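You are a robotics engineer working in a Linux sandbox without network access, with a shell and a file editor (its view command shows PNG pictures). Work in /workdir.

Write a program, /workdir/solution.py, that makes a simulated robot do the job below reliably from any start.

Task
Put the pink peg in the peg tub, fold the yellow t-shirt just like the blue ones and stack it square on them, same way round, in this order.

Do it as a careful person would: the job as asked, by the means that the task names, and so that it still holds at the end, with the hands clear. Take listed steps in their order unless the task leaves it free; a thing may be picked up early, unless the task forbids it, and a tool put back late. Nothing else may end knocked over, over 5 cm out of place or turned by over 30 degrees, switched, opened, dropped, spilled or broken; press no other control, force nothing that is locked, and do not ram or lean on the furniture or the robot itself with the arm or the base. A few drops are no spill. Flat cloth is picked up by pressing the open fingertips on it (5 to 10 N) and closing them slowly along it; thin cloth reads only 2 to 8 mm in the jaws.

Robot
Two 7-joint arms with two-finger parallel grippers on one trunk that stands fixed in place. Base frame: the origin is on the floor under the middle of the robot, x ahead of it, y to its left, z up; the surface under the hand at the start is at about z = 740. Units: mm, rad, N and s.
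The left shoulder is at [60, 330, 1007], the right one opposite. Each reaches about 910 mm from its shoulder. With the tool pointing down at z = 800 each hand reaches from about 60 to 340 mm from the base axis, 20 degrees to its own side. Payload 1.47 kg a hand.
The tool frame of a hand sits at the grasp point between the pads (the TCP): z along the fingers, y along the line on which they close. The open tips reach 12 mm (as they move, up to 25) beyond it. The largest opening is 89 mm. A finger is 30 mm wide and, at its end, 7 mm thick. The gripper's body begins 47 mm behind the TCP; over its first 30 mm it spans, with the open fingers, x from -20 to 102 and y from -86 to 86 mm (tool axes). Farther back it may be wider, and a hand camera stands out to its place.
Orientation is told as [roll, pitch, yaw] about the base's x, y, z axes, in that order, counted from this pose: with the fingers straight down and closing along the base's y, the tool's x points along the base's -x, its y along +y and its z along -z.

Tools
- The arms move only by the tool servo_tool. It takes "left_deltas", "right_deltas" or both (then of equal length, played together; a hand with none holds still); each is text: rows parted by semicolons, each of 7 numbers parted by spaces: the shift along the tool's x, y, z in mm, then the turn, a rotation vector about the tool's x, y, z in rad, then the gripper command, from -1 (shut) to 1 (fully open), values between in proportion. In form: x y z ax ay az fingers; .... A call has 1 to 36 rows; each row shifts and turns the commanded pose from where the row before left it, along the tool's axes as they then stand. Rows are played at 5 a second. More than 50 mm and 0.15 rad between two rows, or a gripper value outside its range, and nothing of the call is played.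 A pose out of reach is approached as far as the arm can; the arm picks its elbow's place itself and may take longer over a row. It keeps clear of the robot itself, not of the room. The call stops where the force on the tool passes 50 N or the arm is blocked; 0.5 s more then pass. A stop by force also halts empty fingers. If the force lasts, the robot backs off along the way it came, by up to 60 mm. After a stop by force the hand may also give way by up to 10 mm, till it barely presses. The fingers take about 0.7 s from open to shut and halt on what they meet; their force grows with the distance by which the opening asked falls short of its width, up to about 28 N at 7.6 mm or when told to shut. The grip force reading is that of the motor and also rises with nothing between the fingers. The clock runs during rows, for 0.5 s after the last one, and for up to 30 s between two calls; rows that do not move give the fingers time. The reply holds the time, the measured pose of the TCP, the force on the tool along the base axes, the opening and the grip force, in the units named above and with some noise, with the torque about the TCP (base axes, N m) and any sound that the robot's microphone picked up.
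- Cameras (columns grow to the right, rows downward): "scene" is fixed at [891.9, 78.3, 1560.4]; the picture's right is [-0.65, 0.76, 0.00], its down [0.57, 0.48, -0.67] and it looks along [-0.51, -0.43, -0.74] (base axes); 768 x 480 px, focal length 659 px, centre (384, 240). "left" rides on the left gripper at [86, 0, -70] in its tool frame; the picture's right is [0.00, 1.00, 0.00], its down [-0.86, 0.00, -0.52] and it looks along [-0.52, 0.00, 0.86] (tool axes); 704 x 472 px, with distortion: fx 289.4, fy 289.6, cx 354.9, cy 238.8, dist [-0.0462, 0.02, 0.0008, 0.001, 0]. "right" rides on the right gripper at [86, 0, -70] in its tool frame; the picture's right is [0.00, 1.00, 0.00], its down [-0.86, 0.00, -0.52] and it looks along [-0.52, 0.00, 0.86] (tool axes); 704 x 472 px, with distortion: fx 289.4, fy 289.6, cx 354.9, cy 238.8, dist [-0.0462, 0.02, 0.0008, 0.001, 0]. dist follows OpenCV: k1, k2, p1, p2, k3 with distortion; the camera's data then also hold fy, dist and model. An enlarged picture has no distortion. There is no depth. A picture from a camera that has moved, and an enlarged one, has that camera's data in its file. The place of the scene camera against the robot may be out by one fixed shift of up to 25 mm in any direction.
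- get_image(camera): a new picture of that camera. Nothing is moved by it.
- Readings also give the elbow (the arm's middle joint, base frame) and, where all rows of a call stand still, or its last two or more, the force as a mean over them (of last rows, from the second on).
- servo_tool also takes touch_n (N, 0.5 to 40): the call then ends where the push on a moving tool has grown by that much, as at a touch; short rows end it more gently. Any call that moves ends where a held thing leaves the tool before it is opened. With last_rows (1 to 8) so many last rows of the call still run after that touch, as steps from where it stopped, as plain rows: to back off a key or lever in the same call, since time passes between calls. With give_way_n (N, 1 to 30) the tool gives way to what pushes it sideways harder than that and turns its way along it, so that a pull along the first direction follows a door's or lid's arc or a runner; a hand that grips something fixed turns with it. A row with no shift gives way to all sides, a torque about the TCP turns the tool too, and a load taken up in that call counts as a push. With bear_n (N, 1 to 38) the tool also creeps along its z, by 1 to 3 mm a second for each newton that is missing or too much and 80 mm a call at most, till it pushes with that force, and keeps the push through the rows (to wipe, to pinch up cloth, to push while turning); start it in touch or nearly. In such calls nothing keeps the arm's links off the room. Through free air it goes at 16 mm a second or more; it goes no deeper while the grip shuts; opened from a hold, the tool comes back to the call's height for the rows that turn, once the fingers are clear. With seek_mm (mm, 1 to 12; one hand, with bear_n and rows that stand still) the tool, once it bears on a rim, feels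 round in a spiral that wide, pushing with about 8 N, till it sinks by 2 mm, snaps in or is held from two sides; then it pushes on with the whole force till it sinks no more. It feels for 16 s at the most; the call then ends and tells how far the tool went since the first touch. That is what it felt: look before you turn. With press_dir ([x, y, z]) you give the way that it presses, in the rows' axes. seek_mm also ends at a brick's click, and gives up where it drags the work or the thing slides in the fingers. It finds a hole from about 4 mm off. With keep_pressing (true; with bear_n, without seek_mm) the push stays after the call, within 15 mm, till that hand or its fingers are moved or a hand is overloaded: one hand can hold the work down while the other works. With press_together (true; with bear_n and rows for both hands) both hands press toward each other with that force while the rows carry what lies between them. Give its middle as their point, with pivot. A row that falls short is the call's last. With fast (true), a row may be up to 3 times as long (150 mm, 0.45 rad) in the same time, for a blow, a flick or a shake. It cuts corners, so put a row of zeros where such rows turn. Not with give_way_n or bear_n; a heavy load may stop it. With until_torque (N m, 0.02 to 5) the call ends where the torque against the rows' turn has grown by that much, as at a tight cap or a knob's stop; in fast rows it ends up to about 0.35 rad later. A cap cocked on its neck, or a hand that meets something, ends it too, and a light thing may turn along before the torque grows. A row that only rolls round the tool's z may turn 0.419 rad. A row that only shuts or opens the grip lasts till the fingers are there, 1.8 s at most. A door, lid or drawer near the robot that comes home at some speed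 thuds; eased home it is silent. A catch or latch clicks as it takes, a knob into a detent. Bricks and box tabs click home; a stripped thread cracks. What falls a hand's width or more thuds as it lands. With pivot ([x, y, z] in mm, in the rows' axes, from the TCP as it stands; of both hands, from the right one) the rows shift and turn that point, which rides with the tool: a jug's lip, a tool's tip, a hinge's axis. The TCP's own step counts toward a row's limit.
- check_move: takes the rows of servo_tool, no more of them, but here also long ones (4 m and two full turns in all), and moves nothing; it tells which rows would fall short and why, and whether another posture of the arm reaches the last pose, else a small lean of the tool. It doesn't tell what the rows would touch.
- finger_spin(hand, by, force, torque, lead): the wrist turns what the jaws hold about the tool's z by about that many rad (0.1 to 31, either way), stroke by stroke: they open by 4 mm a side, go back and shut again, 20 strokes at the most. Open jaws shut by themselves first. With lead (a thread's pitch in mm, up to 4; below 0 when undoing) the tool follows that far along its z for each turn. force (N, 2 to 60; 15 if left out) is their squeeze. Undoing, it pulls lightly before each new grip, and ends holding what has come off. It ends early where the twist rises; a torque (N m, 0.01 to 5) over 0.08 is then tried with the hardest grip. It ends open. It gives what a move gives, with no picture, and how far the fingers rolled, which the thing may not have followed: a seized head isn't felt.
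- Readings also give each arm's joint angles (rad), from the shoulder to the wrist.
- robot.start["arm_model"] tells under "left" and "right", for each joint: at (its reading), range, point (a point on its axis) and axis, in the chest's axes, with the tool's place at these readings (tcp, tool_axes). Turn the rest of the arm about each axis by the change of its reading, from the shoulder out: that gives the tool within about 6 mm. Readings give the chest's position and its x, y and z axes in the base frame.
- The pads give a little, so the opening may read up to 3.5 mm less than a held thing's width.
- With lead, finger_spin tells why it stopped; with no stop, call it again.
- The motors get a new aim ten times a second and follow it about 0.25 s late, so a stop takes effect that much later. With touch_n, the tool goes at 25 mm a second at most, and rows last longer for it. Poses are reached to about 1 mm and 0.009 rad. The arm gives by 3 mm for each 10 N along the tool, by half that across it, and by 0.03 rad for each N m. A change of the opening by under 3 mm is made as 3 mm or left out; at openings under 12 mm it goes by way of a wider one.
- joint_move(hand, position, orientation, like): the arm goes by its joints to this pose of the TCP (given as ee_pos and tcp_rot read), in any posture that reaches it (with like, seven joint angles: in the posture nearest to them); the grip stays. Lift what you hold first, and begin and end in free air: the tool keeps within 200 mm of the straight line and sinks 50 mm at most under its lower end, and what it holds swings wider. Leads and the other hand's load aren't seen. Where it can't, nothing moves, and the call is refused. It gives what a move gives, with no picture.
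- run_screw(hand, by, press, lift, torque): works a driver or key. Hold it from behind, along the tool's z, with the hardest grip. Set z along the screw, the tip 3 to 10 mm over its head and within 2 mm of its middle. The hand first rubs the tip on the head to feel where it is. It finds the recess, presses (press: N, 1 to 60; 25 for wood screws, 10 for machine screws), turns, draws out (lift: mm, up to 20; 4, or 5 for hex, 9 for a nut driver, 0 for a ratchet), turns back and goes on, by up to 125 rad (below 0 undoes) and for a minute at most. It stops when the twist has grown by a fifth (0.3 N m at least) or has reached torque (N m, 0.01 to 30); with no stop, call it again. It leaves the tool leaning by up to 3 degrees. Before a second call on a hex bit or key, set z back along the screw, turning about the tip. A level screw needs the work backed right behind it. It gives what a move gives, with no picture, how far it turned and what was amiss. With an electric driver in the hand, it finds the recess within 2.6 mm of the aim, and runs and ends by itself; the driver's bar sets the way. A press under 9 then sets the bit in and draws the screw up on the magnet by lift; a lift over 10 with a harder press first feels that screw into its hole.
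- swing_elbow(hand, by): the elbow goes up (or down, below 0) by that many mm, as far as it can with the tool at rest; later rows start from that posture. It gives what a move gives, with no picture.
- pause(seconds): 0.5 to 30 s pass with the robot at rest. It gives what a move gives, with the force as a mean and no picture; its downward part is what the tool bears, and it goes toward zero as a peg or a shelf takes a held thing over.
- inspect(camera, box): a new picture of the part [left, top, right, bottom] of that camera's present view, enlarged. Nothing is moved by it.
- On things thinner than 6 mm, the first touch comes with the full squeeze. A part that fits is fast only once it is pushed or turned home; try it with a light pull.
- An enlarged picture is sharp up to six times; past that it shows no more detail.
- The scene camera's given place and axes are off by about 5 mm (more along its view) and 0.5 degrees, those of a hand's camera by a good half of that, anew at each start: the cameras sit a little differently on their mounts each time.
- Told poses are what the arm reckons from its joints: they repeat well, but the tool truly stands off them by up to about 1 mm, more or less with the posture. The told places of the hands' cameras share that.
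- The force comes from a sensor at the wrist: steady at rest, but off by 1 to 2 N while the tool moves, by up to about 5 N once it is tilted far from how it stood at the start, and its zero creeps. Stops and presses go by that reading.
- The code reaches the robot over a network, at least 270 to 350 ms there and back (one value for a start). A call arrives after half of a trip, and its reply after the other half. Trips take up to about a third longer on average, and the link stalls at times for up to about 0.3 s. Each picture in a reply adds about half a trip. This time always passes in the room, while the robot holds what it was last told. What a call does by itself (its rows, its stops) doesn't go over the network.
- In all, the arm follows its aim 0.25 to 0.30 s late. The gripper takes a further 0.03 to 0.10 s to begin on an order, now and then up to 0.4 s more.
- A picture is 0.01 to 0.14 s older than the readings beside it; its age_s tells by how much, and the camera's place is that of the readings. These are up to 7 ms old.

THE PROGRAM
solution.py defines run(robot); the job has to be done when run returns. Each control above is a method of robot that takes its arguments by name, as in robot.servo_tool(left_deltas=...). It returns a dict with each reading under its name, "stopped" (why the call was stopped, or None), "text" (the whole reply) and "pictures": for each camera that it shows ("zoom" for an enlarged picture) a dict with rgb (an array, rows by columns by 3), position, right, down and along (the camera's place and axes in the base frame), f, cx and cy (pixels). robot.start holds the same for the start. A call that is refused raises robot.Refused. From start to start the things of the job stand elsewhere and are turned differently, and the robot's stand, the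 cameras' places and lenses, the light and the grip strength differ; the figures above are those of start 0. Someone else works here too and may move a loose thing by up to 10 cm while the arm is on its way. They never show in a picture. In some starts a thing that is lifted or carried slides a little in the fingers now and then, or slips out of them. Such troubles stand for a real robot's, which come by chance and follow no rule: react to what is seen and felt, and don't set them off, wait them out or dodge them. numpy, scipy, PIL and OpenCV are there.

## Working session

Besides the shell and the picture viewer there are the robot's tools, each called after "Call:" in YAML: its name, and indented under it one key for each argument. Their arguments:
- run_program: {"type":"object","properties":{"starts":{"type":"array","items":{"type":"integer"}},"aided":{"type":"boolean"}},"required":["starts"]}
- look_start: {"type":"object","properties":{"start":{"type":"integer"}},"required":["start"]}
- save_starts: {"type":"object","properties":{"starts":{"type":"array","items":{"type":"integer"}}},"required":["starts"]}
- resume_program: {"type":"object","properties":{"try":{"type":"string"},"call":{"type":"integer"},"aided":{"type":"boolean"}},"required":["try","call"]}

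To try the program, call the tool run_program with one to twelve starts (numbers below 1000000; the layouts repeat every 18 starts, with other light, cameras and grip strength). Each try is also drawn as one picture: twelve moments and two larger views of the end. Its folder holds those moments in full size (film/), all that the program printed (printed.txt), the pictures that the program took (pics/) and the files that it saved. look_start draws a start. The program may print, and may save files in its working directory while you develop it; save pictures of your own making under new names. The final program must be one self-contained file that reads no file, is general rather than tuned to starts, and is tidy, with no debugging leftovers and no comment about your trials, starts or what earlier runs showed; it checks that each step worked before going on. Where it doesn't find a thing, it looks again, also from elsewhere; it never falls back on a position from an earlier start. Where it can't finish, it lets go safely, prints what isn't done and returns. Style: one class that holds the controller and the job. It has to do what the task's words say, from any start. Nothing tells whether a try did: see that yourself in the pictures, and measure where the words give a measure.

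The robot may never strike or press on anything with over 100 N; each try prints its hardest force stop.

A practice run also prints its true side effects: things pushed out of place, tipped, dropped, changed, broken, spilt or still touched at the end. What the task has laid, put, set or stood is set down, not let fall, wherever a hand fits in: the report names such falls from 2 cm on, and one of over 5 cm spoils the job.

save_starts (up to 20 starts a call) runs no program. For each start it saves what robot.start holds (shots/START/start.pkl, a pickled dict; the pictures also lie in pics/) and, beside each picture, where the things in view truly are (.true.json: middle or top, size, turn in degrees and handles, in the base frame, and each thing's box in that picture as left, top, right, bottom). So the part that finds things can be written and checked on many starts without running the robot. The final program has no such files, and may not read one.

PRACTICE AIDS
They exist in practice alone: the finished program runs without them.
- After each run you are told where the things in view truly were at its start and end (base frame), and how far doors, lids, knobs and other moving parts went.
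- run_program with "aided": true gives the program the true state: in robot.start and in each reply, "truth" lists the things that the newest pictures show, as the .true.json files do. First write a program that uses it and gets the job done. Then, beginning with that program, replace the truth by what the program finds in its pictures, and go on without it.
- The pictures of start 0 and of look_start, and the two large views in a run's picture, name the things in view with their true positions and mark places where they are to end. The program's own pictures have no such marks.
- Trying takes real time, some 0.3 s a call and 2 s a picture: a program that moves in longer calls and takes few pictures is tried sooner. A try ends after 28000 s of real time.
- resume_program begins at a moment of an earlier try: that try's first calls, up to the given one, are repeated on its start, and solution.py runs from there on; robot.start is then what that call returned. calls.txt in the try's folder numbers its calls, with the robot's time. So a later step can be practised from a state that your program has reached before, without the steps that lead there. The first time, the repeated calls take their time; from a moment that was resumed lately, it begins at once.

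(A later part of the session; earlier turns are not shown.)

```bash
cd /workdir; sed -n 520,900p dev/core.py; cat dev/wrap.py
```

```text
        else:
            self.move(*sweep)
        self.move(step(45, 45), step(0, 9, 30))
        return self.end_lay()

    def farthest(self, end, span, turns, most):
        return next((far for far in range(most, 0, -10) if all(
            p is not None for p in self.pair(end + (far, 0), PI / 2, span, TABLE + 452, turns).values())), 0)

    def lay_sideways(self, span, turns):
        """Lays the held hem down along x, the right hand nearer, so that the hands can change corners."""
        end = np.array([self.edge + 25 + span / 2, max(40, self.free_from() + 10)])
        turns = {h: np.clip(turns[h], PI / 2, PI + 0.5) for h in HANDS}
        starts = [self.pair(end + (0, far), 0, span, TABLE + LENGTH, turns) for far in range(300, 0, -10)]
        self.move(self.pair(end + (0, 100), PI / 4, span, TABLE + LENGTH + 10, turns),
                  next((s for s in starts if all(p is not None for p in s.values())), starts[-1]),
                  {**self.pair(end + (0, 45), 0, span, TABLE + 45, turns), 'pace': 40},
                  {**self.pair(end, 0, span, TABLE + 9, turns), 'pace': 30})
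        return self.end_lay()

    def end_lay(self):
        self.check_hold(HANDS)
        ends = [self.pose(h)[:2] for h in HANDS]
        self.let_go(HANDS)
        return ends

    def string_out(self, mask):
        """Lifts the cloth by an outlying point and lays it in a line, with that point at the right end."""
        outline, middle = self.outline(mask)[::8], self.points(mask).mean(0)
        spots = (self.inside(mask, p) for p in outline[np.argsort(-np.linalg.norm(outline - middle, axis=1))])
        spots = itertools.chain(filter(None, spots), [(self.seen['blue'].mean(0), 0)])
        poses = ((h, self.pinch_pose(h, xy, inward + PI / 2, z=self.floor(xy) + 3)) for xy, inward in spots for h in HANDS)
        hand, pose = next(((h, pose) for h, pose in poses if pose is not None), (LEFT, None))
        at = self.pinch({hand: pose})[hand]
        self.move({hand: at + 120 * UP})
        self.check_hold([hand])
        end = np.array([self.edge + 120, max(self.free_from() + 40, -200)])
        path = [(end + (0, 400), 540), (end + (0, 500), 520), (end + (0, 40), 50), (end, 9)]
        if hand == RIGHT:
            path = [(np.minimum(p, (np.inf, 330)), z) for p, z in path]
        self.move({hand: self.leaning(hand, (at[:2] + path[0][0]) / 2, TABLE + 400)},
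                  *[{hand: self.leaning(hand, p, TABLE + z), 'pace': 45} for p, z in path])
        self.check_hold([hand])
        self.let_go([hand])

    def inside(self, mask, corner, least=13):
        """The spot that lies a little way into the cloth from a corner, clear of pile and tub, and that way."""
        points = self.points(mask)
        inward = self.unit(points[np.linalg.norm(points - corner, axis=1) < 35].mean(0) - corner)
        return next(((corner + depth * inward, self.heading(inward)) for depth in range(least, 64, 4)
                     if self.clearance(corner + depth * inward) > 38), None)

    # ------------------------------------------------------------------ spreading

    def local(self, points, frame):
        """Points as (to the left, up the shirt) in a frame of (origin, heading of the shirt's axis)."""
        return (points - frame[0]) @ np.stack([self.along(frame[1] + PI / 2), self.along(frame[1])], 1)

    def world(self, frame, u, v):
        return frame[0] + u * self.along(frame[1] + PI / 2) + v * self.along(frame[1])

    def find_hem(self, mask):
        """The frame at the middle of the hem, if one end of the patch is as wide and square as the body."""
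        points, cells = self.points(mask), BODY * 130 / CELL ** 2
        options = []
        for heading in np.radians(np.arange(-180, 180, 1.5)):
            u, v = self.local(points, (0, heading)).T
            start = np.partition(v, 250)[250] - 3
            end = v < start + 130
            middle = np.median(u[end])
            fitting = (end & (v > start) & (abs(u - middle) < BODY / 2)).sum()
            if v.max() - start > 230:
                options.append(((cells + end.sum() - 2 * fitting) / cells, heading, middle, start))
        misfit, heading, middle, start = min(options, default=(1, 0, 0, 0))
        return (self.world((0, heading), middle, start), heading) if misfit < 0.075 else None

    def sides(self, mask, frame, depths):
        """The right and the left border of the patch at these depths up the shirt."""
        u, v = self.local(self.points(mask), frame).T
        bands = [u[abs(v - depth) < 3] for depth in depths]
        return np.array([(b.min() - 1, b.max() + 1) if len(b) else (0, 0) for b in bands]).T

    def aligned(self, frame, depths, offsets):
        """The frame, moved and turned so that its axis follows these offsets."""
        slope, shift = np.polyfit(depths, offsets, 1)
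        return self.world(frame, shift, 0), frame[1] + np.arctan(slope)

    def lies_flat(self, mask, hem):
        """The frame along the body's middle if the shirt lies open from hem to collar, else None."""
        depths = np.arange(30, 221, 10)
        right, left = self.sides(mask, hem, depths)
        frame = self.aligned(hem, depths, (left + right) / 2)
        u, v = self.local(self.points(mask), frame).T
        length = v[abs(u) < 70].max()
        shoulders = self.sides(mask, frame, length - np.array([150, 110, 70]))
        flat = (np.median(left - right) > BODY - 14 and length > LENGTH - 60 and v.max() < length + 12
                and shoulders[0].max() < -110 and shoulders[1].min() > 110)
        return frame if flat else None

    def shows_print(self, view, frame, depths):
        """Whether, at these depths up the shirt, its middle has rows that are darker than the cloth beside them."""
        shade = cv2.GaussianBlur(view[..., 1].astype(np.float32), (0, 0), 1)
        u, v = np.meshgrid(np.arange(-80, 81, 2), np.arange(*depths, 2))
        cells = (self.world(frame, u[..., None], v[..., None]) - (MAP_X[0], MAP_Y[0])) / CELL
        rows = shade[cells[..., 0].round().astype(int), cells[..., 1].round().astype(int)]
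        ratio = rows[:, abs(u[0]) < 40].mean(1) / rows[:, abs(u[0]) > 60].mean(1)
        return np.sort(ratio)[:15].mean() < 0.91 * np.percentile(ratio, 80)

    def hem_corners(self, mask, hem, depth=9):
        """Spots just inside the left and the right end of the hem."""
        u, v = self.local(self.outline(mask), hem).T
        ends = [u[np.argmax(np.where(v < v.min() + 100, side * u - v, -1e3))] - side * 18 for side in (1, -1)]
        return [self.world(hem, end, v[abs(u - end) < 4].min(initial=v.min() + 100) + depth) for end in ends]

    def corners(self, mask):
        """The corners of the patch's hull, each with its angle."""
        hull = cv2.convexHull(cv2.findNonZero(mask))
        filled = self.points(cv2.fillConvexPoly(np.zeros_like(mask), hull, 1))
        corners = cv2.approxPolyDP(hull, 6, True)[:, 0, ::-1] * CELL + (MAP_X[0], MAP_Y[0])
        return [(c, 2 * (np.linalg.norm(filled - c, axis=1) < 70).sum() * (CELL / 70) ** 2) for c in corners]

    def far_pair(self, mask, last):
        """Pinch poses for two corners that lie far apart and far from the line that was held last, or None."""
        def worth(pair):
            (a, angle_a), (b, angle_b) = pair
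            if last is None:
                return np.linalg.norm(a - b)
            depths = abs(self.local(np.array([a, b]), (last[1], self.heading(last[0] - last[1])))[:, 0])
            return depths.sum() + 0.3 * np.linalg.norm(a - b) - 150 * (angle_a + angle_b)

        def held(corner):
            return last is not None and min(np.linalg.norm(corner - end) for end in last) < 90

        corners = sorted(self.corners(mask), key=lambda c: -c[0][1])
        if last is not None:
            limit = max(2.3, sorted(angle for _, angle in corners)[1] + 0.01)
            corners = [(c, angle) for c, angle in corners if angle < limit or held(c)]
        for (a, _), (b, _) in sorted(itertools.combinations(corners, 2), key=worth, reverse=True):
            spots = [self.inside(mask, a), self.inside(mask, b)]
            if np.linalg.norm(a - b) > 200 and not (held(a) and held(b)) and all(spots):
                poses = self.pair_poses(spots[0][0], spots[1][0]) or self.pair_poses(spots[1][0], spots[0][0])
                if poses:
                    return poses
        return None

    def hem_poses(self, mask, hem, last, change):
        """Pinch poses for the hem's corners; with change, each hand gets the corner that the other one held."""
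        corners = self.hem_corners(mask, hem)
        if min(map(self.clearance, corners)) < 25:
            return None
        if change and np.linalg.norm(corners[0] - last[0]) < np.linalg.norm(corners[1] - last[0]):
            corners = corners[::-1]
        return self.pair_poses(*corners, PI / 2 - 0.15) or self.pair_poses(*corners[::-1], PI / 2 - 0.15)

    def spread(self):
        """Lays the shirt out flat, front down, with its hem toward the robot; gives its patch and frame."""
        last, change, misses, hem_lays = None, False, 0, 0
        for _ in range(self.cycles):
            try:
                mask, view = self.find('yellow')
                hem = self.find_hem(mask)
                frame = hem and self.lies_flat(mask, hem)
                front_up = bool(frame) and self.shows_print(view, frame, (180, 320))
                if frame and not front_up and abs(frame[1]) < 0.3:
                    return mask, frame
                poses = hem and (frame or hem_lays < 3) and self.hem_poses(mask, hem, last, change)
                change = bool(poses) and front_up and abs(frame[1]) < 1
                hem_lays = hem_lays + 1 if poses and not change else 0
                if change:
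                    last = self.lay_sideways(*self.hang(poses))
                elif poses:
                    last = self.lay_hem(*self.hang(poses))
                else:
                    misses += 1
                    heaped = mask.sum() * CELL ** 2 < 40000
                    poses = None if heaped and misses % 4 != 2 or misses % 4 == 0 else self.far_pair(mask, last)
                    last = self.lay(*self.hang(poses)) if poses else self.string_out(mask)
                self.expect_shirt(170 if change else 230)
            except RuntimeError as trouble:
                last, change = None, False
                self.recover(trouble)
        raise RuntimeError('the shirt would not lie flat')

    def expect_shirt(self, depth):
        self.seen['yellow'] = np.array([[self.edge + depth, max(0, self.free_from() + 180)]])

    # ------------------------------------------------------------------ folding

    def fold_over(self, poses, shifts):
        """Pinches the cloth and carries it over in an arc by these shifts."""
        at = self.pinch(poses)
        self.move(*[{'pace': 40, **{h: self.shifted(at[h], shifts[h] * (t / 2 + (1 - np.cos(PI * t)) / 4),
                                                    0.42 * np.linalg.norm(shifts[h]) * np.sin(PI * t) + 8 * t)
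                                    for h in poses}} for t in np.linspace(0, 1, 9)[1:]])
        self.check_hold(poses)
        self.let_go(list(poses), 30)

    def flap(self, mask, frame, side, lines, depth):
        """The hem corner and the sleeve, as far as they lie beyond their fold lines: each a spot and its shift."""
        outline = self.outline(mask)
        u, v = self.local(outline, frame).T
        corner = np.argmax(np.where(v < 100, side * u - v, -1e3))
        border = side * min(side * self.sides(mask, frame, v[corner] + np.array([10, 20, 30]))[(side + 1) // 2])
        sleeve = np.argmax(np.where((v > 270) & (v < 390), side * u - 0.2 * abs(v - 340), -1e3))
        tip = self.inside(mask, outline[sleeve], depth + 2)
        spots = [(border - side * depth, v[corner] + 18), self.local(tip[0], frame) if tip else (u[sleeve], v[sleeve])]
        return [(self.world(frame, *spot), (2 * (line - spot[0]) + side * 18) * self.along(frame[1] + PI / 2))
                for spot, line in zip(spots, lines) if side * (spot[0] - line) > 28]

    def arms_clear(self, poses):
        """Whether the right hand stays clear of the left arm, which reaches past it."""
        wrists = {h: self.backed(poses[h], 247 + TIP)[:2] for h in HANDS}
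        arm = (self.shoulder[LEFT][:2], self.bearing(LEFT, wrists[LEFT]))
        return self.local(wrists[RIGHT], arm)[0] < -self.gap

    def fold_side(self, mask, frame, side, lines):
        """Folds in what lies beyond the lines at hem and sleeve, with both hands at once if they have room."""
        for attempt in range(4):
            parts = self.flap(mask, frame, side, lines, 8 + 4 * attempt)
            if not parts:
                return mask
            options = [{h: self.pinch_pose(h, xy, frame[1] + PI / 2, 0.8) for h in HANDS} for xy, _ in parts]
            together = {RIGHT: options[0][RIGHT], LEFT: options[-1][LEFT]}
            try:
                if len(parts) == 2 and all(p is not None for p in together.values()) and self.arms_clear(together):
                    self.fold_over(together, {RIGHT: parts[0][1], LEFT: parts[1][1]})
                else:
                    for poses, (xy, shift) in zip(options, parts):
                        hand = min(HANDS, key=lambda h: np.inf if poses[h] is None else
                                   np.linalg.norm(xy + shift / 2 - self.shoulder[h][:2]))
                        self.fold_over({hand: poses[hand]}, {hand: shift})
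            except RuntimeError as trouble:
                self.recover(trouble)
            mask, _ = self.find('yellow')
        raise RuntimeError('a side of the shirt would not fold in')

    def fold_half(self, mask, frame, length):
        """Lifts the hem by its corners, draws the strip nearer and folds the hem over toward the collar."""
        u, v = self.local(self.points(mask), frame).T
        for attempt in range(3):
            corners = self.local(np.array(self.hem_corners(mask, frame, 9 + 5 * attempt)), frame)
            middle, half = corners[:, 0].mean(), max(np.ptp(corners[:, 0]) / 2 - 4, 67)
            try:
                at = self.pinch({h: np.array([*self.world(frame, middle + side * half, corner[1]), TABLE + 5,
                                              frame[1] + PI + side * (PI / 2 - 0.2), 0, 0])
                                 for h, side, corner in zip(HANDS, (1, -1), corners)})
                break
            except RuntimeError as trouble:
                self.recover(trouble)
                mask, _ = self.find('yellow')
        else:
            raise RuntimeError('the hem would not be pinched')
        hem = corners[:, 1].mean()
        back = self.edge - 20 - self.world(frame, 0, hem)[0]
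        goal = back + 243 + 2 * (v[abs(u) < 70].max() - hem - 430) - 2 * (length - 223)
        path = [(back / 3, 70), (back, 170), (back, 200)] + [
            (back + (goal - back) * np.sin(a), self.drop + (200 - self.drop) * np.cos(a)) for a in np.linspace(0, PI / 2, 7)[1:]]

        def step(d, z):
            return {**{h: self.shifted(at[h], self.world((0, frame[1]), -middle, d), z) for h in HANDS}, 'pace': 30}

        self.move(*[step(d, z) for d, z in path])
        self.check_hold(HANDS)
        if self.wipe:
            self.move({'grip': 44}, {**step(goal + 50, self.drop - 4), 'pace': 12})
        self.let_go(HANDS, 44)

    def fold(self, mask, frame, size):
        """Folds the flat shirt to the pile's size, less what it will widen by when it is laid over."""
        half = size[1] / 2 - 7
        mask = self.fold_side(mask, frame, -1, (-half, -half))
        depths = np.arange(30, 221, 10)
        frame = self.aligned(frame, depths, self.sides(mask, frame, depths)[1] - BODY / 2)
        crease = self.sides(mask, frame, [30, 50, 70, 300, 320, 340])[0].reshape(2, 3).mean(1)
        mask = self.fold_side(mask, frame, 1, half + np.clip((crease + half) / 2, -10, 10))
        depths = np.arange(30, 361, 10)
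        frame = self.aligned(frame, depths, self.sides(mask, frame, depths).mean(0))
        self.fold_half(mask, frame, size[0])
        self.seen['yellow'] = np.array([[self.edge + 170, frame[0][1]]])

    # ------------------------------------------------------------------ stacking

    def find_pile(self):
        """The frame at the middle of the pile's fold edge, heading to its collar, and its length and width."""
        mask, _ = self.find('blue', TABLE + 25)
        middle, heading, length, width = self.box(self.points(mask))
        v = self.local(self.points(mask), (middle, heading))[:, 1]
        if (v > length / 2 - 25).sum() > (v < 25 - length / 2).sum():
            heading += PI
        return (middle - length / 2 * self.along(heading), self.wrap(heading)), (length, width)

    def edge_poses(self, frame, v, z, span, near):
        """Two hands across the frame's axis; the near one leans so that the wrists stay apart."""
        line = frame[1] + (PI / 2 if near == LEFT else -PI / 2)
        toward = self.along(line) * (1 if near == RIGHT else -1)
        middle = self.world(frame, 0, v)
        return {h: self.leaning(h, middle + side * span / 2 * self.along(line) + 10 * (h == near) * toward,
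                                TABLE + z + 5 * (h == near), frame[1] + PI / 2, 0.45 * (h == near) * toward)
                for h, side in ((LEFT, 1), (RIGHT, -1))}

    def tow(self, frame, span, near, tail, heading):
        """Lifts the folded shirt by its fold edge and swings it round; its other end trails, which keeps it shut."""
        self.pinch(self.edge_poses(frame, 8, 5, span, near))
        start = self.world(frame, 0, 175)
        steps = [self.edge_poses(frame, 15, 70, span, near), self.edge_poses(frame, 80, TOW, span, near)]
        for t in np.linspace(0, 1, 7)[1:]:
            place = start + (tail - start) * min(1.5 * t, 1)
            steps.append(self.edge_poses((place, frame[1] + (heading - frame[1]) * t ** 2), -90, TOW, span, near))
        self.move(*[{**step, 'pace': 25} for step in steps])
        self.check_hold(HANDS)

    def push_pile(self, pile, size, distance):
        """Slides the pile to the left by that distance, pushing its foot with the right hand's open fingers."""
        side = np.sign(distance)
        way = side * self.along(pile[1] + PI / 2)
        touch = np.array([*self.world(pile, -side * (size[1] / 2 + 15), size[0] / 2 - 5), TABLE + 10,
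                          pile[1] + PI - side * PI / 2, *(0.3 * way)])
        self.park(LEFT)
        self.swing(RIGHT, self.shifted(touch, -45 * way, 170))
        self.move({'grip': 89, RIGHT: self.shifted(touch, -45 * way, 70)})
        self.move({RIGHT: self.shifted(touch, -45 * way), 'pace': 5}, touch_n=4)
        self.move({RIGHT: self.shifted(touch, abs(distance) * way), 'pace': 5}, touch_n=15)
        at = self.pose(RIGHT)
        self.move({RIGHT: self.shifted(at, -40 * way), 'pace': 20}, {RIGHT: self.shifted(at, -50 * way, 170)})

    def turn_package(self):
        """Turns the folded shirt a quarter round, so that its fold edge faces the pile."""
        frame, _, width = self.find_package(0)
        goal = (np.array([self.edge + 150, max(self.free_from() + 10, -150)]), PI / 2)
        self.tow(frame, max(width - 50, 120), LEFT, self.world(goal, 0, 215), goal[1])
        self.move(*[{**self.edge_poses(goal, v, z, max(width - 50, 120), LEFT), 'pace': 25}
                    for v, z in ((70, TOW - 10), (25, 60), (10, 12))])
        self.let_go(HANDS)
        self.seen['yellow'] = self.world(goal, 0, 110)[None]

    def stack(self, pile, pile_length, climb):
        """Turns the folded shirt the rest of the way round and lays it over on the pile, collar first."""
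        frame, length, width = self.find_package(PI / 2)
        span, heading = max(width - 50, 120), pile[1] + PI
        self.tow(frame, span, RIGHT, self.world(pile, 215, pile_length - (130 if climb else 90)), heading - 0.7 * climb)
        self.snap('towed')

        def step(u, v, z, pace, turn=0):
            return {**self.edge_poses((self.world(pile, u, v), heading - turn), 0, z, span, RIGHT), 'pace': pace}

        hanging = length - 15
        if climb:
            self.move(step(110, pile_length - 40, TOW + PILE, 25, 0.55), step(30, pile_length - 10, TOW + PILE, 25, 0.25),
                      step(0, pile_length + 20, TOW + PILE, 25))
            self.snap('ready')
            hop = [step(0, pile_length + 20, PILE + hanging + 8, 75)]
        else:
            hop = [step(170, pile_length + 10, PILE + hanging, 110), step(0, pile_length + 20, PILE + hanging + 8, 90)]
        self.move(*hop, step(0, pile_length - 25, PILE + hanging - 12, 48), step(0, pile_length - 70, PILE + hanging - 55, 45),
                  step(0, 65, PILE + 55, 30), step(0, 16, PILE + 16, 25), fast=True)
        self.snap('down')
        self.check_hold(HANDS)
        self.let_go(HANDS)

    def find_package(self, heading):
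        """The frame at the middle of the folded shirt's fold edge, heading to its collar, its length and width."""
        mask, _ = self.find('yellow', TABLE + 15)
        frame = (self.points(mask).mean(0), heading)
        depths = np.arange(-80, 41, 10)
        for _ in range(2):
            frame = self.aligned(frame, depths, self.sides(mask, frame, depths).mean(0))
        u, v = self.local(self.points(mask), frame).T
        fold, collar = np.percentile(v[abs(u) < 70], (0.5, 99.5))
        width = np.median(np.diff(self.sides(mask, frame, depths), axis=0))
        return (self.world(frame, 0, fold), frame[1]), collar - fold, width

    # ------------------------------------------------------------------ the job

    def survey(self):
        for hand in HANDS:
            self.remember(*self.top_view(self.now['pictures'][hand], TABLE + 4))
        for hand in sorted(HANDS, key=lambda h: -abs(self.pose(h)[1])):
            self.park(hand)
        self.find('green', TABLE + 20)

# ---------------------------------------------------------------- practice wrapper
import os, re, time, pickle, traceback
class Dev(ShirtJob):
    def __init__(s, robot):
        st = robot.start
        if 'arm_model' not in st:
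            st = dict(st); st['arm_model'] = pickle.load(open('/workdir/shots/0/start.pkl', 'rb'))['arm_model']
            class R:
                start = st
                def __getattr__(self, k): return getattr(robot, k)
            super().__init__(R())
            s.grip = {h: (89 if st[h+'_grip_width'] > 80 else 0 if st[h+'_finger_force'] > 5 else st[h+'_grip_width']) for h in HANDS}
        else:
            super().__init__(robot)
        s.scene = st['pictures'].get('scene') or s.call0(robot); s.f = open('log.txt', 'w'); s.n = 0; s.t0 = time.time(); s.truth = st.get('truth'); s.k = 0; s.last = None
        s.start = int(re.search(r'start(\d+)', os.getcwd()).group(1)); s.run_no = int(os.path.basename(os.getcwd())[:3])
    def call0(s, robot): return robot.get_image(camera='scene')['pictures']['scene']
    def log(s, *a): print(*a, file=s.f, flush=True)
    def call(s, tool, **k):
        try: r = super().call(tool, **k)
        except RuntimeError as e:
            s.log('REFUSED', e); raise
        s.n += 1
        if r.get('truth'): s.truth = r['truth']
        if tool == 'check_move': s.log('#%d check' % s.n, r['text'][:400].replace('\n', ' | '))
        elif 'left_ee_pos' in r and tool != 'get_image':
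            odd = [l for l in r['text'].split('\n') if not re.match(r'(time|left_|right_|chest|left joints|right joints)', l)]
            s.log('#%d %s %.0f/%.0f' % (s.n, tool[:5], time.time()-s.t0, r['time']), *['%s f%s w%.1f j%s' % (s.pose(h)[:3].round().astype(int), np.round(r[h+'_contact_force'], 1), r[h+'_grip_width'], np.round(r[h+'_joint angles'], 1)[[0, 1, 2, 6]]) for h in HANDS], [re.sub('the force on the tool changed.*', 'touch', o)[:200] for o in odd] or '')
        return r
    def shirt(s):
        return next((t for t in s.truth or [] if t['name'].startswith('yellow')), None)
    def px(s, p): return (int((s.y1-p[1])/CELL), int((MAP_X[-1]-100-p[0])/CELL))
    def find(s, colour, *a, **k):
        mask, view = super().find(colour, *a, **k)
        s.k += 1; c = s.points(mask).mean(0); j = int(np.clip((c[1]-MAP_Y[0])/CELL, 180, len(MAP_Y)-180)); s.y1 = MAP_Y[j+179]
        s.last = np.ascontiguousarray(view[30:-50, j-180:j+180][::-1, ::-1, ::-1]); s.name = 'v%02d_%s.png' % (s.k, colour)
        t = s.shirt(); txt = '#%d' % s.n
        if colour == 'yellow':
            pickle.dump(dict(view=cv2.imencode('.png', view)[1], truth=t, edge=s.edge, n=s.n, held=getattr(s, 'held', None)), open('v%02d.pkl' % s.k, 'wb'))
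            if t:
                for i, p in enumerate(t['own_corners']): cv2.putText(s.last, 'HHSS'[i], s.px(p), 0, .4, (255, 0, 0), 1)
                cv2.putText(s.last, 'N', s.px(t['neck']), 0, .4, (255, 0, 0), 1); txt += ' %.2f' % t['lies_open']
                s.log('  truth', t['own_corners'], t['neck'], t['lies_open'], t['top_z'])
        cv2.putText(s.last, txt, (4, 30), 0, .45, (255, 255, 255), 1); cv2.imwrite(s.name, s.last)
        s.log('  FOUND', s.name, c.round(), 'area', mask.sum()*4, 'edge', s.edge)
        return mask, view
    def pinch(s, poses, *a, **k):
        if s.last is not None:
            for h, q in poses.items():
                d = 18*s.along(q[3]+PI/2); cv2.line(s.last, s.px(q[:2]-d), s.px(q[:2]+d), (0, 255, 0) if h == LEFT else (255, 255, 255), 2)
            cv2.imwrite(s.name, s.last)
        s.log('  PINCH', {h: q.round(2).tolist() for h, q in poses.items()})
        return super().pinch(poses, *a, **k)
    def recover(s, trouble):
        s.log('  TROUBLE', trouble); return super().recover(trouble)
    cycles = 6; shot = 0
    def snap(s, name, centre=None, size=330):
        hs = [h for h in HANDS if s.grip[h] == 0]
        if centre is None:
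            centre = np.mean([s.pose(h)[:3] for h in hs], 0); centre[2] = (centre[2]+TABLE)/2
        p = dict(s.scene); p.setdefault('dist', [0]*5); p.setdefault('fy', p['f'])
        u, v = s.project(p, np.array(centre, float)); r = size/2*p['f']/((np.array(centre)-p['position'])@p['along'])
        r = min(r, 235); u = np.clip(u, r, 767-r); v = np.clip(v, r, 479-r)
        im = s.call('inspect', camera='scene', box=[int(u-r), int(v-r), int(u+r), int(v+r)])['pictures']['zoom']['rgb']
        s.shot += 1; cv2.imwrite('s%02d_%s.png' % (s.shot, name), im[..., ::-1])
    def measure(s, pile, size):
        mask, view = s.find('yellow', TABLE + 55, near=s.world(pile, 0, 115))
        u, v = s.local(s.points(mask), pile).T
        s.log('RESULT u %.0f %.0f (%.0f)  v %.0f %.0f (%.0f) fill %.2f print %s' % (u.min(), u.max(), size[1]/2, v.min(), v.max(), size[0], len(u)*4/np.ptp(u)/np.ptp(v), s.shows_print(view, pile, (10, 110))), s.shirt())
        s.snap('end', [*s.world(pile, 0, 115), 790])
```

Call:
run_program:
  starts: [36,37,39,41,42,43,44,46,47,51,52,40]
  aided: true

```text
start 36: the program ran to its end; ended at 447 s after 182 calls; force stops 0; side effects: house pile was pushed out of place; picture: runs/023_start36/film.png
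truly, at the start (base frame, mm): pink peg middle [682.0, -441.0, 748.0], turned 118.0 degrees; tee peg tub top [665.0, -595.0, 744.0], turned -90.0 degrees; yellow t-shirt middle [528.0, -134.0, 774.0], its own corners (two of the hem, then the upper outer ends) [[465.0, -108.0, 742.0], [516.0, -130.0, 741.0], [518.0, -232.0, 741.0], [505.0, -36.0, 745.0]], the middle of its top edge [610.0, -175.0, 742.0], 21% lying open; folded blue t-shirt middle [484.0, -549.0, 771.0], turned -88.0 degrees; folded blue t-shirt middle [482.0, -545.0, 750.0], turned -91.0 degrees
truly, at the end (base frame, mm): pink peg middle [662.0, -594.0, 752.0], turned 89.0 degrees; tee peg tub top [665.0, -595.0, 744.0], turned -90.0 degrees; yellow t-shirt middle [423.0, -333.0, 777.0], its own corners (two of the hem, then the upper outer ends) [[344.0, -379.0, 755.0], [410.0, -403.0, 791.0], [391.0, -318.0, 764.0], [430.0, -330.0, 764.0]], the middle of its top edge [325.0, -347.0, 741.0], 20% lying open; folded blue t-shirt middle [492.0, -442.0, 771.0], turned -94.0 degrees; folded blue t-shirt middle [484.0, -485.0, 750.0], turned -89.0 degrees; peg tub middle [665.0, -595.0, 757.0], turned -90.0 degrees
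retrying: the peg is not in the hand
retrying: the cloth is not in the hand
retrying: the cloth is not in the hand
retrying: a pose is out of the left arm's reach
while letting go: a move fell short (no way there)

start 37: the program ran to its end; ended at 352 s after 141 calls; force stops 0; side effects: none; picture: runs/023_start37/film.png
truly, at the start (base frame, mm): pink peg middle [572.0, -147.0, 748.0], turned -72.0 degrees; tee peg tub top [665.0, -395.0, 744.0], turned -90.0 degrees; yellow t-shirt middle [597.0, 47.0, 774.0], its own corners (two of the hem, then the upper outer ends) [[531.0, 65.0, 742.0], [584.0, 50.0, 741.0], [600.0, -51.0, 741.0], [561.0, 142.0, 745.0]], the middle of its top edge [684.0, 18.0, 742.0], 21% lying open; folded blue t-shirt middle [483.0, -333.0, 771.0], turned -89.0 degrees; folded blue t-shirt middle [481.0, -330.0, 750.0], turned -91.0 degrees
truly, at the end (base frame, mm): pink peg middle [663.0, -397.0, 752.0], turned 89.0 degrees; tee peg tub top [665.0, -395.0, 744.0], turned -90.0 degrees; yellow t-shirt middle [471.0, -320.0, 794.0], its own corners (two of the hem, then the upper outer ends) [[517.0, -233.0, 756.0], [471.0, -402.0, 785.0], [509.0, -372.0, 783.0], [527.0, -241.0, 781.0]], the middle of its top edge [607.0, -313.0, 769.0], 35% lying open

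start 39: the program ran to its end; ended at 601 s after 223 calls; force stops 0; side effects: none; picture: runs/023_start39/film.png
truly, at the start (base frame, mm): pink peg middle [618.0, -19.0, 748.0], turned 106.0 degrees; tee peg tub top [665.0, -295.0, 744.0], turned -90.0 degrees; yellow t-shirt middle [563.0, 171.0, 774.0], its own corners (two of the hem, then the upper outer ends) [[501.0, 200.0, 742.0], [551.0, 176.0, 741.0], [549.0, 74.0, 741.0], [544.0, 270.0, 745.0]], the middle of its top edge [644.0, 127.0, 742.0], 21% lying open; folded blue t-shirt middle [482.0, -207.0, 771.0], turned -89.0 degrees; folded blue t-shirt middle [480.0, -204.0, 750.0], turned -92.0 degrees; peg tub middle [665.0, -295.0, 757.0], turned -90.0 degrees
truly, at the end (base frame, mm): pink peg middle [670.0, -297.0, 752.0], turned -90.0 degrees; tee peg tub top [665.0, -295.0, 744.0], turned -90.0 degrees; yellow t-shirt middle [473.0, -205.0, 795.0], its own corners (two of the hem, then the upper outer ends) [[571.0, -104.0, 765.0], [521.0, -266.0, 797.0], [496.0, -245.0, 797.0], [557.0, -168.0, 789.0]], the middle of its top edge [589.0, -214.0, 783.0], 30% lying open
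retrying: the peg is not in the hand
retrying: the cloth is not in the hand

start 41: the program ran to its end; ended at 503 s after 199 calls; force stops 0; side effects: none; picture: runs/023_start41/film.png
truly, at the start (base frame, mm): pink peg middle [632.0, 1.0, 748.0], turned -107.0 degrees; tee peg tub top [715.0, -245.0, 744.0], turned -90.0 degrees; yellow t-shirt middle [520.0, 200.0, 774.0], its own corners (two of the hem, then the upper outer ends) [[452.0, 210.0, 742.0], [507.0, 201.0, 741.0], [534.0, 103.0, 741.0], [474.0, 290.0, 745.0]], the middle of its top edge [610.0, 181.0, 742.0], 21% lying open; folded blue t-shirt middle [533.0, -183.0, 771.0], turned -89.0 degrees; folded blue t-shirt middle [531.0, -180.0, 750.0], turned -91.0 degrees; peg tub middle [715.0, -245.0, 757.0], turned -90.0 degrees
truly, at the end (base frame, mm): pink peg middle [714.0, -255.0, 752.0], turned -90.0 degrees; tee peg tub top [715.0, -245.0, 744.0], turned -90.0 degrees; yellow t-shirt middle [515.0, -177.0, 795.0], its own corners (two of the hem, then the upper outer ends) [[581.0, -132.0, 788.0], [560.0, -237.0, 785.0], [572.0, -238.0, 782.0], [578.0, -152.0, 789.0]], the middle of its top edge [653.0, -175.0, 777.0], 33% lying open
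retrying: the peg is not in the hand
retrying: the cloth is not in the hand
retrying: the cloth is not in the hand

start 42: the program ran to its end; ended at 468 s after 194 calls; force stops 0; side effects: none; picture: runs/023_start42/film.png
truly, at the start (base frame, mm): pink peg middle [740.0, 101.0, 748.0], turned 116.0 degrees; tee peg tub top [715.0, -145.0, 744.0], turned -90.0 degrees; yellow t-shirt middle [580.0, 397.0, 774.0], its own corners (two of the hem, then the upper outer ends) [[514.0, 415.0, 742.0], [567.0, 400.0, 741.0], [583.0, 299.0, 741.0], [544.0, 492.0, 745.0]], the middle of its top edge [667.0, 368.0, 742.0], 21% lying open; folded blue t-shirt middle [533.0, -83.0, 771.0], turned -89.0 degrees; folded blue t-shirt middle [531.0, -80.0, 750.0], turned -91.0 degrees; peg tub middle [715.0, -145.0, 757.0], turned -90.0 degrees
truly, at the end (base frame, mm): pink peg middle [717.0, -157.0, 751.0], turned 90.0 degrees; tee peg tub top [715.0, -145.0, 744.0], turned -90.0 degrees; yellow t-shirt middle [535.0, -98.0, 797.0], its own corners (two of the hem, then the upper outer ends) [[598.0, 20.0, 778.0], [587.0, -146.0, 798.0], [547.0, -143.0, 817.0], [575.0, -86.0, 794.0]], the middle of its top edge [655.0, -76.0, 783.0], 33% lying open
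retrying: a move fell short (stopped in row 4 (left hand): the held thing left the tool; the commanded pose is now the measured one)
retrying: the cloth is not in the hand
retrying: the cloth is not in the hand

start 43: the program ran to its end; ended at 406 s after 170 calls; force stops 0; side effects: none; picture: runs/023_start43/film.png
truly, at the start (base frame, mm): pink peg middle [670.0, -84.0, 748.0], turned 117.0 degrees; tee peg tub top [760.0, -252.0, 744.0], turned -54.0 degrees; yellow t-shirt middle [629.0, 201.0, 774.0], its own corners (two of the hem, then the upper outer ends) [[561.0, 212.0, 742.0], [616.0, 202.0, 741.0], [641.0, 104.0, 741.0], [584.0, 291.0, 745.0]], the middle of its top edge [718.0, 180.0, 742.0], 21% lying open; folded blue t-shirt middle [542.0, -285.0, 771.0], turned -87.0 degrees; folded blue t-shirt middle [541.0, -280.0, 750.0], turned -90.0 degrees
truly, at the end (base frame, mm): pink peg middle [758.0, -248.0, 752.0], turned 128.0 degrees; tee peg tub top [762.0, -254.0, 744.0], turned -53.0 degrees; yellow t-shirt middle [531.0, -291.0, 797.0], its own corners (two of the hem, then the upper outer ends) [[581.0, -214.0, 786.0], [573.0, -338.0, 785.0], [565.0, -353.0, 794.0], [586.0, -264.0, 792.0]], the middle of its top edge [665.0, -298.0, 777.0], 32% lying open
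retrying: the peg is not in the hand
retrying: the cloth is not in the hand

start 44: the program ran to its end; ended at 383 s after 159 calls; force stops 0; side effects: none; picture: runs/023_start44/film.png
truly, at the start (base frame, mm): pink peg middle [695.0, -85.0, 748.0], turned -76.0 degrees; tee peg tub top [765.0, -345.0, 744.0], turned -90.0 degrees; yellow t-shirt middle [658.0, 74.0, 774.0], its own corners (two of the hem, then the upper outer ends) [[591.0, 88.0, 742.0], [645.0, 76.0, 741.0], [666.0, -24.0, 741.0], [617.0, 166.0, 745.0]], the middle of its top edge [746.0, 49.0, 742.0], 21% lying open; folded blue t-shirt middle [583.0, -283.0, 771.0], turned -89.0 degrees; folded blue t-shirt middle [581.0, -280.0, 750.0], turned -91.0 degrees
truly, at the end (base frame, mm): pink peg middle [768.0, -342.0, 752.0], turned 90.0 degrees; tee peg tub top [765.0, -345.0, 744.0], turned -90.0 degrees; yellow t-shirt middle [591.0, -68.0, 752.0], its own corners (two of the hem, then the upper outer ends) [[616.0, 24.0, 746.0], [564.0, 43.0, 744.0], [611.0, -89.0, 764.0], [616.0, -61.0, 755.0]], the middle of its top edge [566.0, 53.0, 742.0], 27% lying open; folded blue t-shirt middle [583.0, -283.0, 771.0], turned -89.0 degrees; folded blue t-shirt middle [581.0, -280.0, 750.0], turned -91.0 degrees; peg tub middle [765.0, -345.0, 757.0], turned -90.0 degrees
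retrying: the cloth is not in the hand
retrying: the cloth is not in the hand
retrying: the cloth is not in the hand

start 46: the program ran to its end; ended at 377 s after 155 calls; force stops 0; side effects: none; picture: runs/023_start46/film.png
truly, at the start (base frame, mm): pink peg middle [759.0, -321.0, 748.0], turned -96.0 degrees; tee peg tub top [665.0, -495.0, 744.0], turned -90.0 degrees; yellow t-shirt middle [502.0, 63.0, 774.0], its own corners (two of the hem, then the upper outer ends) [[434.0, 52.0, 742.0], [489.0, 60.0, 741.0], [545.0, -25.0, 741.0], [430.0, 134.0, 745.0]], the middle of its top edge [593.0, 73.0, 742.0], 21% lying open; folded blue t-shirt middle [561.0, -300.0, 771.0], turned -78.0 degrees; folded blue t-shirt middle [560.0, -291.0, 750.0], turned -81.0 degrees; peg tub middle [665.0, -495.0, 757.0], turned -90.0 degrees
truly, at the end (base frame, mm): pink peg middle [666.0, -492.0, 752.0], turned 90.0 degrees; tee peg tub top [665.0, -495.0, 744.0], turned -90.0 degrees; yellow t-shirt middle [546.0, -293.0, 796.0], its own corners (two of the hem, then the upper outer ends) [[620.0, -186.0, 766.0], [627.0, -347.0, 787.0], [554.0, -266.0, 800.0], [574.0, -228.0, 794.0]], the middle of its top edge [665.0, -276.0, 783.0], 30% lying open
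retrying: the cloth is not in the hand

start 47: the program ran to its end; ended at 357 s after 150 calls; force stops 0; side effects: none; picture: runs/023_start47/film.png
truly, at the start (base frame, mm): pink peg middle [748.0, 137.0, 748.0], turned 157.0 degrees; tee peg tub top [665.0, -195.0, 744.0], turned -90.0 degrees; yellow t-shirt middle [462.0, 324.0, 774.0], its own corners (two of the hem, then the upper outer ends) [[394.0, 317.0, 742.0], [449.0, 322.0, 741.0], [499.0, 233.0, 741.0], [395.0, 399.0, 745.0]], the middle of its top edge [554.0, 327.0, 742.0], 21% lying open; folded blue t-shirt middle [483.0, -133.0, 771.0], turned -89.0 degrees; folded blue t-shirt middle [481.0, -130.0, 750.0], turned -91.0 degrees; peg tub middle [665.0, -195.0, 757.0], turned -90.0 degrees
truly, at the end (base frame, mm): pink peg middle [669.0, -192.0, 752.0], turned 106.0 degrees; tee peg tub top [670.0, -191.0, 744.0], turned -90.0 degrees; yellow t-shirt middle [483.0, -131.0, 795.0], its own corners (two of the hem, then the upper outer ends) [[545.0, -73.0, 787.0], [498.0, -234.0, 785.0], [538.0, -139.0, 784.0], [560.0, -83.0, 784.0]], the middle of its top edge [610.0, -153.0, 763.0], 34% lying open
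retrying: the cloth is not in the hand

start 51: the program ran to its end; ended at 386 s after 144 calls; force stops 0; side effects: none; picture: runs/023_start51/film.png
truly, at the start (base frame, mm): pink peg middle [755.0, 141.0, 748.0], turned 73.0 degrees; tee peg tub top [715.0, -45.0, 744.0], turned -90.0 degrees; yellow t-shirt middle [642.0, 419.0, 774.0], its own corners (two of the hem, then the upper outer ends) [[574.0, 409.0, 742.0], [629.0, 416.0, 741.0], [683.0, 330.0, 741.0], [572.0, 492.0, 745.0]], the middle of its top edge [734.0, 426.0, 742.0], 21% lying open
truly, at the end (base frame, mm): pink peg middle [712.0, -43.0, 752.0], turned -91.0 degrees; tee peg tub top [708.0, -45.0, 744.0], turned -90.0 degrees; yellow t-shirt middle [435.0, 366.0, 746.0], its own corners (two of the hem, then the upper outer ends) [[581.0, 386.0, 742.0], [432.0, 589.0, 754.0], [583.0, 489.0, 748.0], [371.0, 181.0, 744.0]], the middle of its top edge [502.0, 246.0, 742.0], 50% lying open; folded blue t-shirt middle [531.0, 23.0, 771.0], turned -87.0 degrees; folded blue t-shirt middle [530.0, 27.0, 750.0], turned -90.0 degrees; peg tub middle [708.0, -45.0, 757.0], turned -90.0 degrees
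retrying: a move fell short (stopped in row 8 (right hand): the held thing left the tool; the commanded pose is now the measured one)
retrying: the shirt would not lie flat

start 52: the program ran to its end; ended at 402 s after 163 calls; force stops 0; side effects: none; picture: runs/023_start52/film.png
truly, at the start (base frame, mm): pink peg middle [672.0, 144.0, 748.0], turned -125.0 degrees; tee peg tub top [665.0, -95.0, 744.0], turned -90.0 degrees; yellow t-shirt middle [566.0, 385.0, 774.0], its own corners (two of the hem, then the upper outer ends) [[497.0, 389.0, 742.0], [553.0, 385.0, 741.0], [588.0, 289.0, 741.0], [512.0, 470.0, 745.0]], the middle of its top edge [657.0, 373.0, 742.0], 21% lying open; folded blue t-shirt middle [482.0, -34.0, 771.0], turned -87.0 degrees; folded blue t-shirt middle [481.0, -30.0, 750.0], turned -90.0 degrees; peg tub middle [665.0, -95.0, 757.0], turned -90.0 degrees
truly, at the end (base frame, mm): pink peg middle [668.0, -99.0, 752.0], turned 95.0 degrees; tee peg tub top [664.0, -95.0, 744.0], turned -90.0 degrees; yellow t-shirt middle [470.0, -35.0, 796.0], its own corners (two of the hem, then the upper outer ends) [[561.0, 15.0, 790.0], [539.0, -98.0, 789.0], [507.0, -17.0, 787.0], [538.0, -33.0, 798.0]], the middle of its top edge [587.0, -29.0, 783.0], 30% lying open
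retrying: the cloth is not in the hand
retrying: the cloth is not in the hand

start 40: the program ran to its end; ended at 365 s after 139 calls; force stops 0; side effects: none; picture: runs/023_start40/film.png
truly, at the start (base frame, mm): pink peg middle [590.0, -218.0, 748.0], turned 98.0 degrees; tee peg tub top [665.0, -495.0, 744.0], turned -90.0 degrees; yellow t-shirt middle [573.0, -65.0, 774.0], its own corners (two of the hem, then the upper outer ends) [[509.0, -39.0, 742.0], [561.0, -61.0, 741.0], [564.0, -163.0, 741.0], [549.0, 33.0, 745.0]], the middle of its top edge [656.0, -105.0, 742.0], 20% lying open; folded blue t-shirt middle [483.0, -433.0, 771.0], turned -89.0 degrees; folded blue t-shirt middle [481.0, -430.0, 750.0], turned -91.0 degrees; peg tub middle [665.0, -495.0, 757.0], turned -90.0 degrees
truly, at the end (base frame, mm): pink peg middle [667.0, -497.0, 752.0], turned -91.0 degrees; tee peg tub top [665.0, -495.0, 744.0], turned -90.0 degrees; yellow t-shirt middle [473.0, -432.0, 799.0], its own corners (two of the hem, then the upper outer ends) [[550.0, -336.0, 784.0], [504.0, -488.0, 783.0], [519.0, -462.0, 804.0], [571.0, -385.0, 784.0]], the middle of its top edge [593.0, -444.0, 783.0], 30% lying open
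```

```bash
cd /workdir; for s in 36 37 39 41 42 43 44 46 47 51 52 40; do echo "== $s"; grep -E "VARIANT|PILE|PEG|FLAT|FOLDED|TURNED|PUSHED|RESULT|TROUBLE|CRASH|FORCED" runs/023_start$s/log.txt | cut -c1-150; done; python3 dev/snaps.py 023 380 end 36 37 39 41 42 43 44 46 47 51 52 40; cat dev/snaps.py dev/seq.py
```

```text
== 36
VARIANT sweep 0 gap 999 wipe 0 climb 0
PILE (array([ 370.52226197, -555.79498886]), np.float64(0.04079368572183162)) (221.8153076171875, 181.44076538085938)
  TROUBLE the peg is not in the hand
PEG True
FLAT 90 (array([355.3833109 ,  35.06801877]), np.float64(-0.06693111109918608))
  TROUBLE the cloth is not in the hand
  TROUBLE the cloth is not in the hand
FOLDED 148
TURNED 159
PUSHED (array([ 483.50079647, -575.01923437]), np.float64(1.609238919810947))
  TROUBLE a pose is out of the left arm's reach
== 37
VARIANT sweep 1 gap 108 wipe 0 climb 0
PILE (array([ 367.49195473, -337.2029457 ]), np.float64(0.027020449064700802)) (223.32386779785156, 181.44725036621094)
PEG True
FLAT 73 (array([361.10853474,  36.47407081]), np.float64(-0.040523114557983894))
FOLDED 108
TURNED 119
RESULT u -104 122 (91)  v -17 248 (223) fill 0.84 print False {'name': 'yellow t-shirt', 'centre': [471.0, -320.0, 794.0], 'corners': [[371.0, -421.0,
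== 39
VARIANT sweep 0 gap 108 wipe 1 climb 0
PILE (array([ 369.23316259, -208.42380853]), np.float64(0.02040532960629582)) (221.87216186523438, 181.5948486328125)
  TROUBLE the peg is not in the hand
PEG True
  FORCED SWAP
FLAT 143 (array([375.97526204,  79.47081047]), np.float64(-0.00776344119549028))
  TROUBLE the cloth is not in the hand
FOLDED 190
TURNED 201
RESULT u -102 119 (91)  v -12 230 (222) fill 0.82 print True {'name': 'yellow t-shirt', 'centre': [473.0, -205.0, 795.0], 'corners': [[366.0, -300.0, 
== 41
VARIANT sweep 1 gap 999 wipe 1 climb 0
PILE (array([ 417.75232023, -184.33969205]), np.float64(0.025635409721966873)) (221.10682678222656, 179.6845245361328)
  TROUBLE the peg is not in the hand
PEG True
FLAT 109 (array([416.56023616,  95.13155007]), np.float64(0.014673905549442446))
  TROUBLE the cloth is not in the hand
  TROUBLE the cloth is not in the hand
FOLDED 166
TURNED 177
RESULT u -94 115 (90)  v -14 242 (221) fill 0.89 print True {'name': 'yellow t-shirt', 'centre': [515.0, -177.0, 795.0], 'corners': [[424.0, -276.0, 8
== 42
VARIANT sweep 0 gap 108 wipe 0 climb 1
PILE (array([421.07111771, -85.41515455]), np.float64(0.020830320182001927)) (218.0776824951172, 179.58602905273438)
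  TROUBLE a move fell short (stopped in row 4 (left hand): the held thing left the tool; the commanded pose is now the measured one)
PEG True
FLAT 107 (array([418.16095148, 172.78048038]), np.float64(0.08518052936347058))
  TROUBLE the cloth is not in the hand
  TROUBLE the cloth is not in the hand
FOLDED 159
TURNED 170
RESULT u -125 114 (90)  v -0 238 (218) fill 0.85 print True {'name': 'yellow t-shirt', 'centre': [535.0, -98.0, 797.0], 'corners': [[460.0, -198.0, 79
== 43
VARIANT sweep 1 gap 108 wipe 0 climb 1
PILE (array([ 429.99840227, -292.64012246]), np.float64(0.05992815277534724)) (223.4781036376953, 182.63156127929688)
  TROUBLE the peg is not in the hand
PEG True
FLAT 89 (array([435.        ,  56.25864662]), np.float64(-0.027662115156689305))
  TROUBLE the cloth is not in the hand
FOLDED 135
TURNED 146
RESULT u -113 113 (91)  v -6 241 (223) fill 0.86 print True {'name': 'yellow t-shirt', 'centre': [531.0, -291.0, 797.0], 'corners': [[440.0, -384.0, 7
== 44
VARIANT sweep 0 gap 999 wipe 1 climb 1
PILE (array([ 469.06420901, -283.37666278]), np.float64(0.027020449064700802)) (221.75685119628906, 181.44725036621094)
PEG True
FLAT 74 (array([474.37431127,  68.97611844]), np.float64(-0.17240597534459323))
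  TROUBLE the cloth is not in the hand
  TROUBLE the cloth is not in the hand
FOLDED 133
TURNED 144
  TROUBLE the cloth is not in the hand
== 46
VARIANT sweep 1 gap 108 wipe 1 climb 1
PILE (array([ 448.77651893, -323.49414599]), np.float64(0.2186689613130981)) (225.39071655273438, 184.17393493652344)
PEG True
FLAT 74 (array([371.15906789,  59.87280516]), np.float64(-0.11497848750274967))
  TROUBLE the cloth is not in the hand
FOLDED 120
TURNED 131
RESULT u -99 128 (92)  v -6 233 (225) fill 0.84 print True {'name': 'yellow t-shirt', 'centre': [546.0, -293.0, 796.0], 'corners': [[470.0, -410.0, 80
== 47
VARIANT sweep 0 gap 108 wipe 0 climb 0
PILE (array([ 373.05550257, -137.05256575]), np.float64(0.027020451145295166)) (223.75613403320312, 181.55532836914062)
PEG True
FLAT 74 (array([353.31686661, 143.76300126]), np.float64(0.015606410111971093))
  TROUBLE the cloth is not in the hand
FOLDED 117
TURNED 128
RESULT u -115 119 (91)  v 0 246 (224) fill 0.86 print True {'name': 'yellow t-shirt', 'centre': [483.0, -131.0, 795.0], 'corners': [[381.0, -228.0, 79
== 51
VARIANT sweep 1 gap 999 wipe 0 climb 0
PILE (array([416.98223492,  18.99904039]), np.float64(0.05352027094223688)) (222.82333374023438, 181.7037353515625)
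PEG True
  TROUBLE a move fell short (stopped in row 8 (right hand): the held thing left the tool; the commanded pose is now the measured one)
  TROUBLE the shirt would not lie flat
== 52
VARIANT sweep 0 gap 108 wipe 1 climb 0
PILE (array([372.02445033, -37.73318534]), np.float64(0.061148159354280196)) (221.5850830078125, 181.82281494140625)
PEG True
FLAT 73 (array([366.72143182, 259.77810112]), np.float64(-0.010376690459404408))
  TROUBLE the cloth is not in the hand
  TROUBLE the cloth is not in the hand
FOLDED 132
TURNED 143
RESULT u -103 111 (91)  v -5 236 (222) fill 0.85 print True {'name': 'yellow t-shirt', 'centre': [470.0, -35.0, 796.0], 'corners': [[376.0, -131.0, 79
== 40
VARIANT sweep 1 gap 108 wipe 1 climb 0
PILE (array([ 369.96226019, -430.18826337]), np.float64(0.020830320182001927)) (221.1603240966797, 181.3356475830078)
PEG True
FLAT 74 (array([387.        ,  23.78270677]), np.float64(0.06524560466992109))
FOLDED 106
TURNED 117
RESULT u -104 121 (91)  v -10 226 (221) fill 0.84 print True {'name': 'yellow t-shirt', 'centre': [473.0, -432.0, 799.0], 'corners': [[375.0, -530.0, 
import sys,glob,cv2,numpy as np
sys.path.insert(0,'/workdir/dev'); from mont import mont
# usage: snaps.py RUN WIDTH names(comma) starts...
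run,w,names=sys.argv[1],int(sys.argv[2]),sys.argv[3].split(','); fs=[]
for st in sys.argv[4:]:
    for n in names:
        g=sorted(glob.glob(f'/workdir/runs/{run}_start{st}/s*_{n}.png'))
        im=cv2.resize(cv2.imread(g[-1]),(w,w),interpolation=cv2.INTER_AREA) if g else np.zeros((w,w,3),np.uint8)
        cv2.putText(im,f'{st}:{n}',(4,14),0,.5,(255,255,255),1,cv2.LINE_AA); fs.append(im)
mont(fs,len(names)*max(1,1600//w//len(names)),w)
import os,sys,glob,cv2,numpy as np
sys.path.insert(0,'/workdir/dev'); from mont import mont
# usage: seq.py RUN WIDTH COLS starts...
run,w,cols=sys.argv[1],int(sys.argv[2]),int(sys.argv[3]); fs=[]
for st in sys.argv[4:]:
    g=sorted(glob.glob(f'/workdir/runs/{run}_start{st}/v*_yellow.png'))
    if os.environ.get('N'): a,b=map(int,os.environ['N'].split(':')); g=g[a:b or None]
    for i,f in enumerate(g):
        im=cv2.imread(f)[20:]; cv2.putText(im,f'{st}:'+f.split('/')[-1][1:3],(250,14),0,.55,(255,255,255),1,cv2.LINE_AA); fs.append(im)
    while len(fs)%cols: fs.append(np.zeros_like(fs[0]))
mont(fs,cols,w)
```

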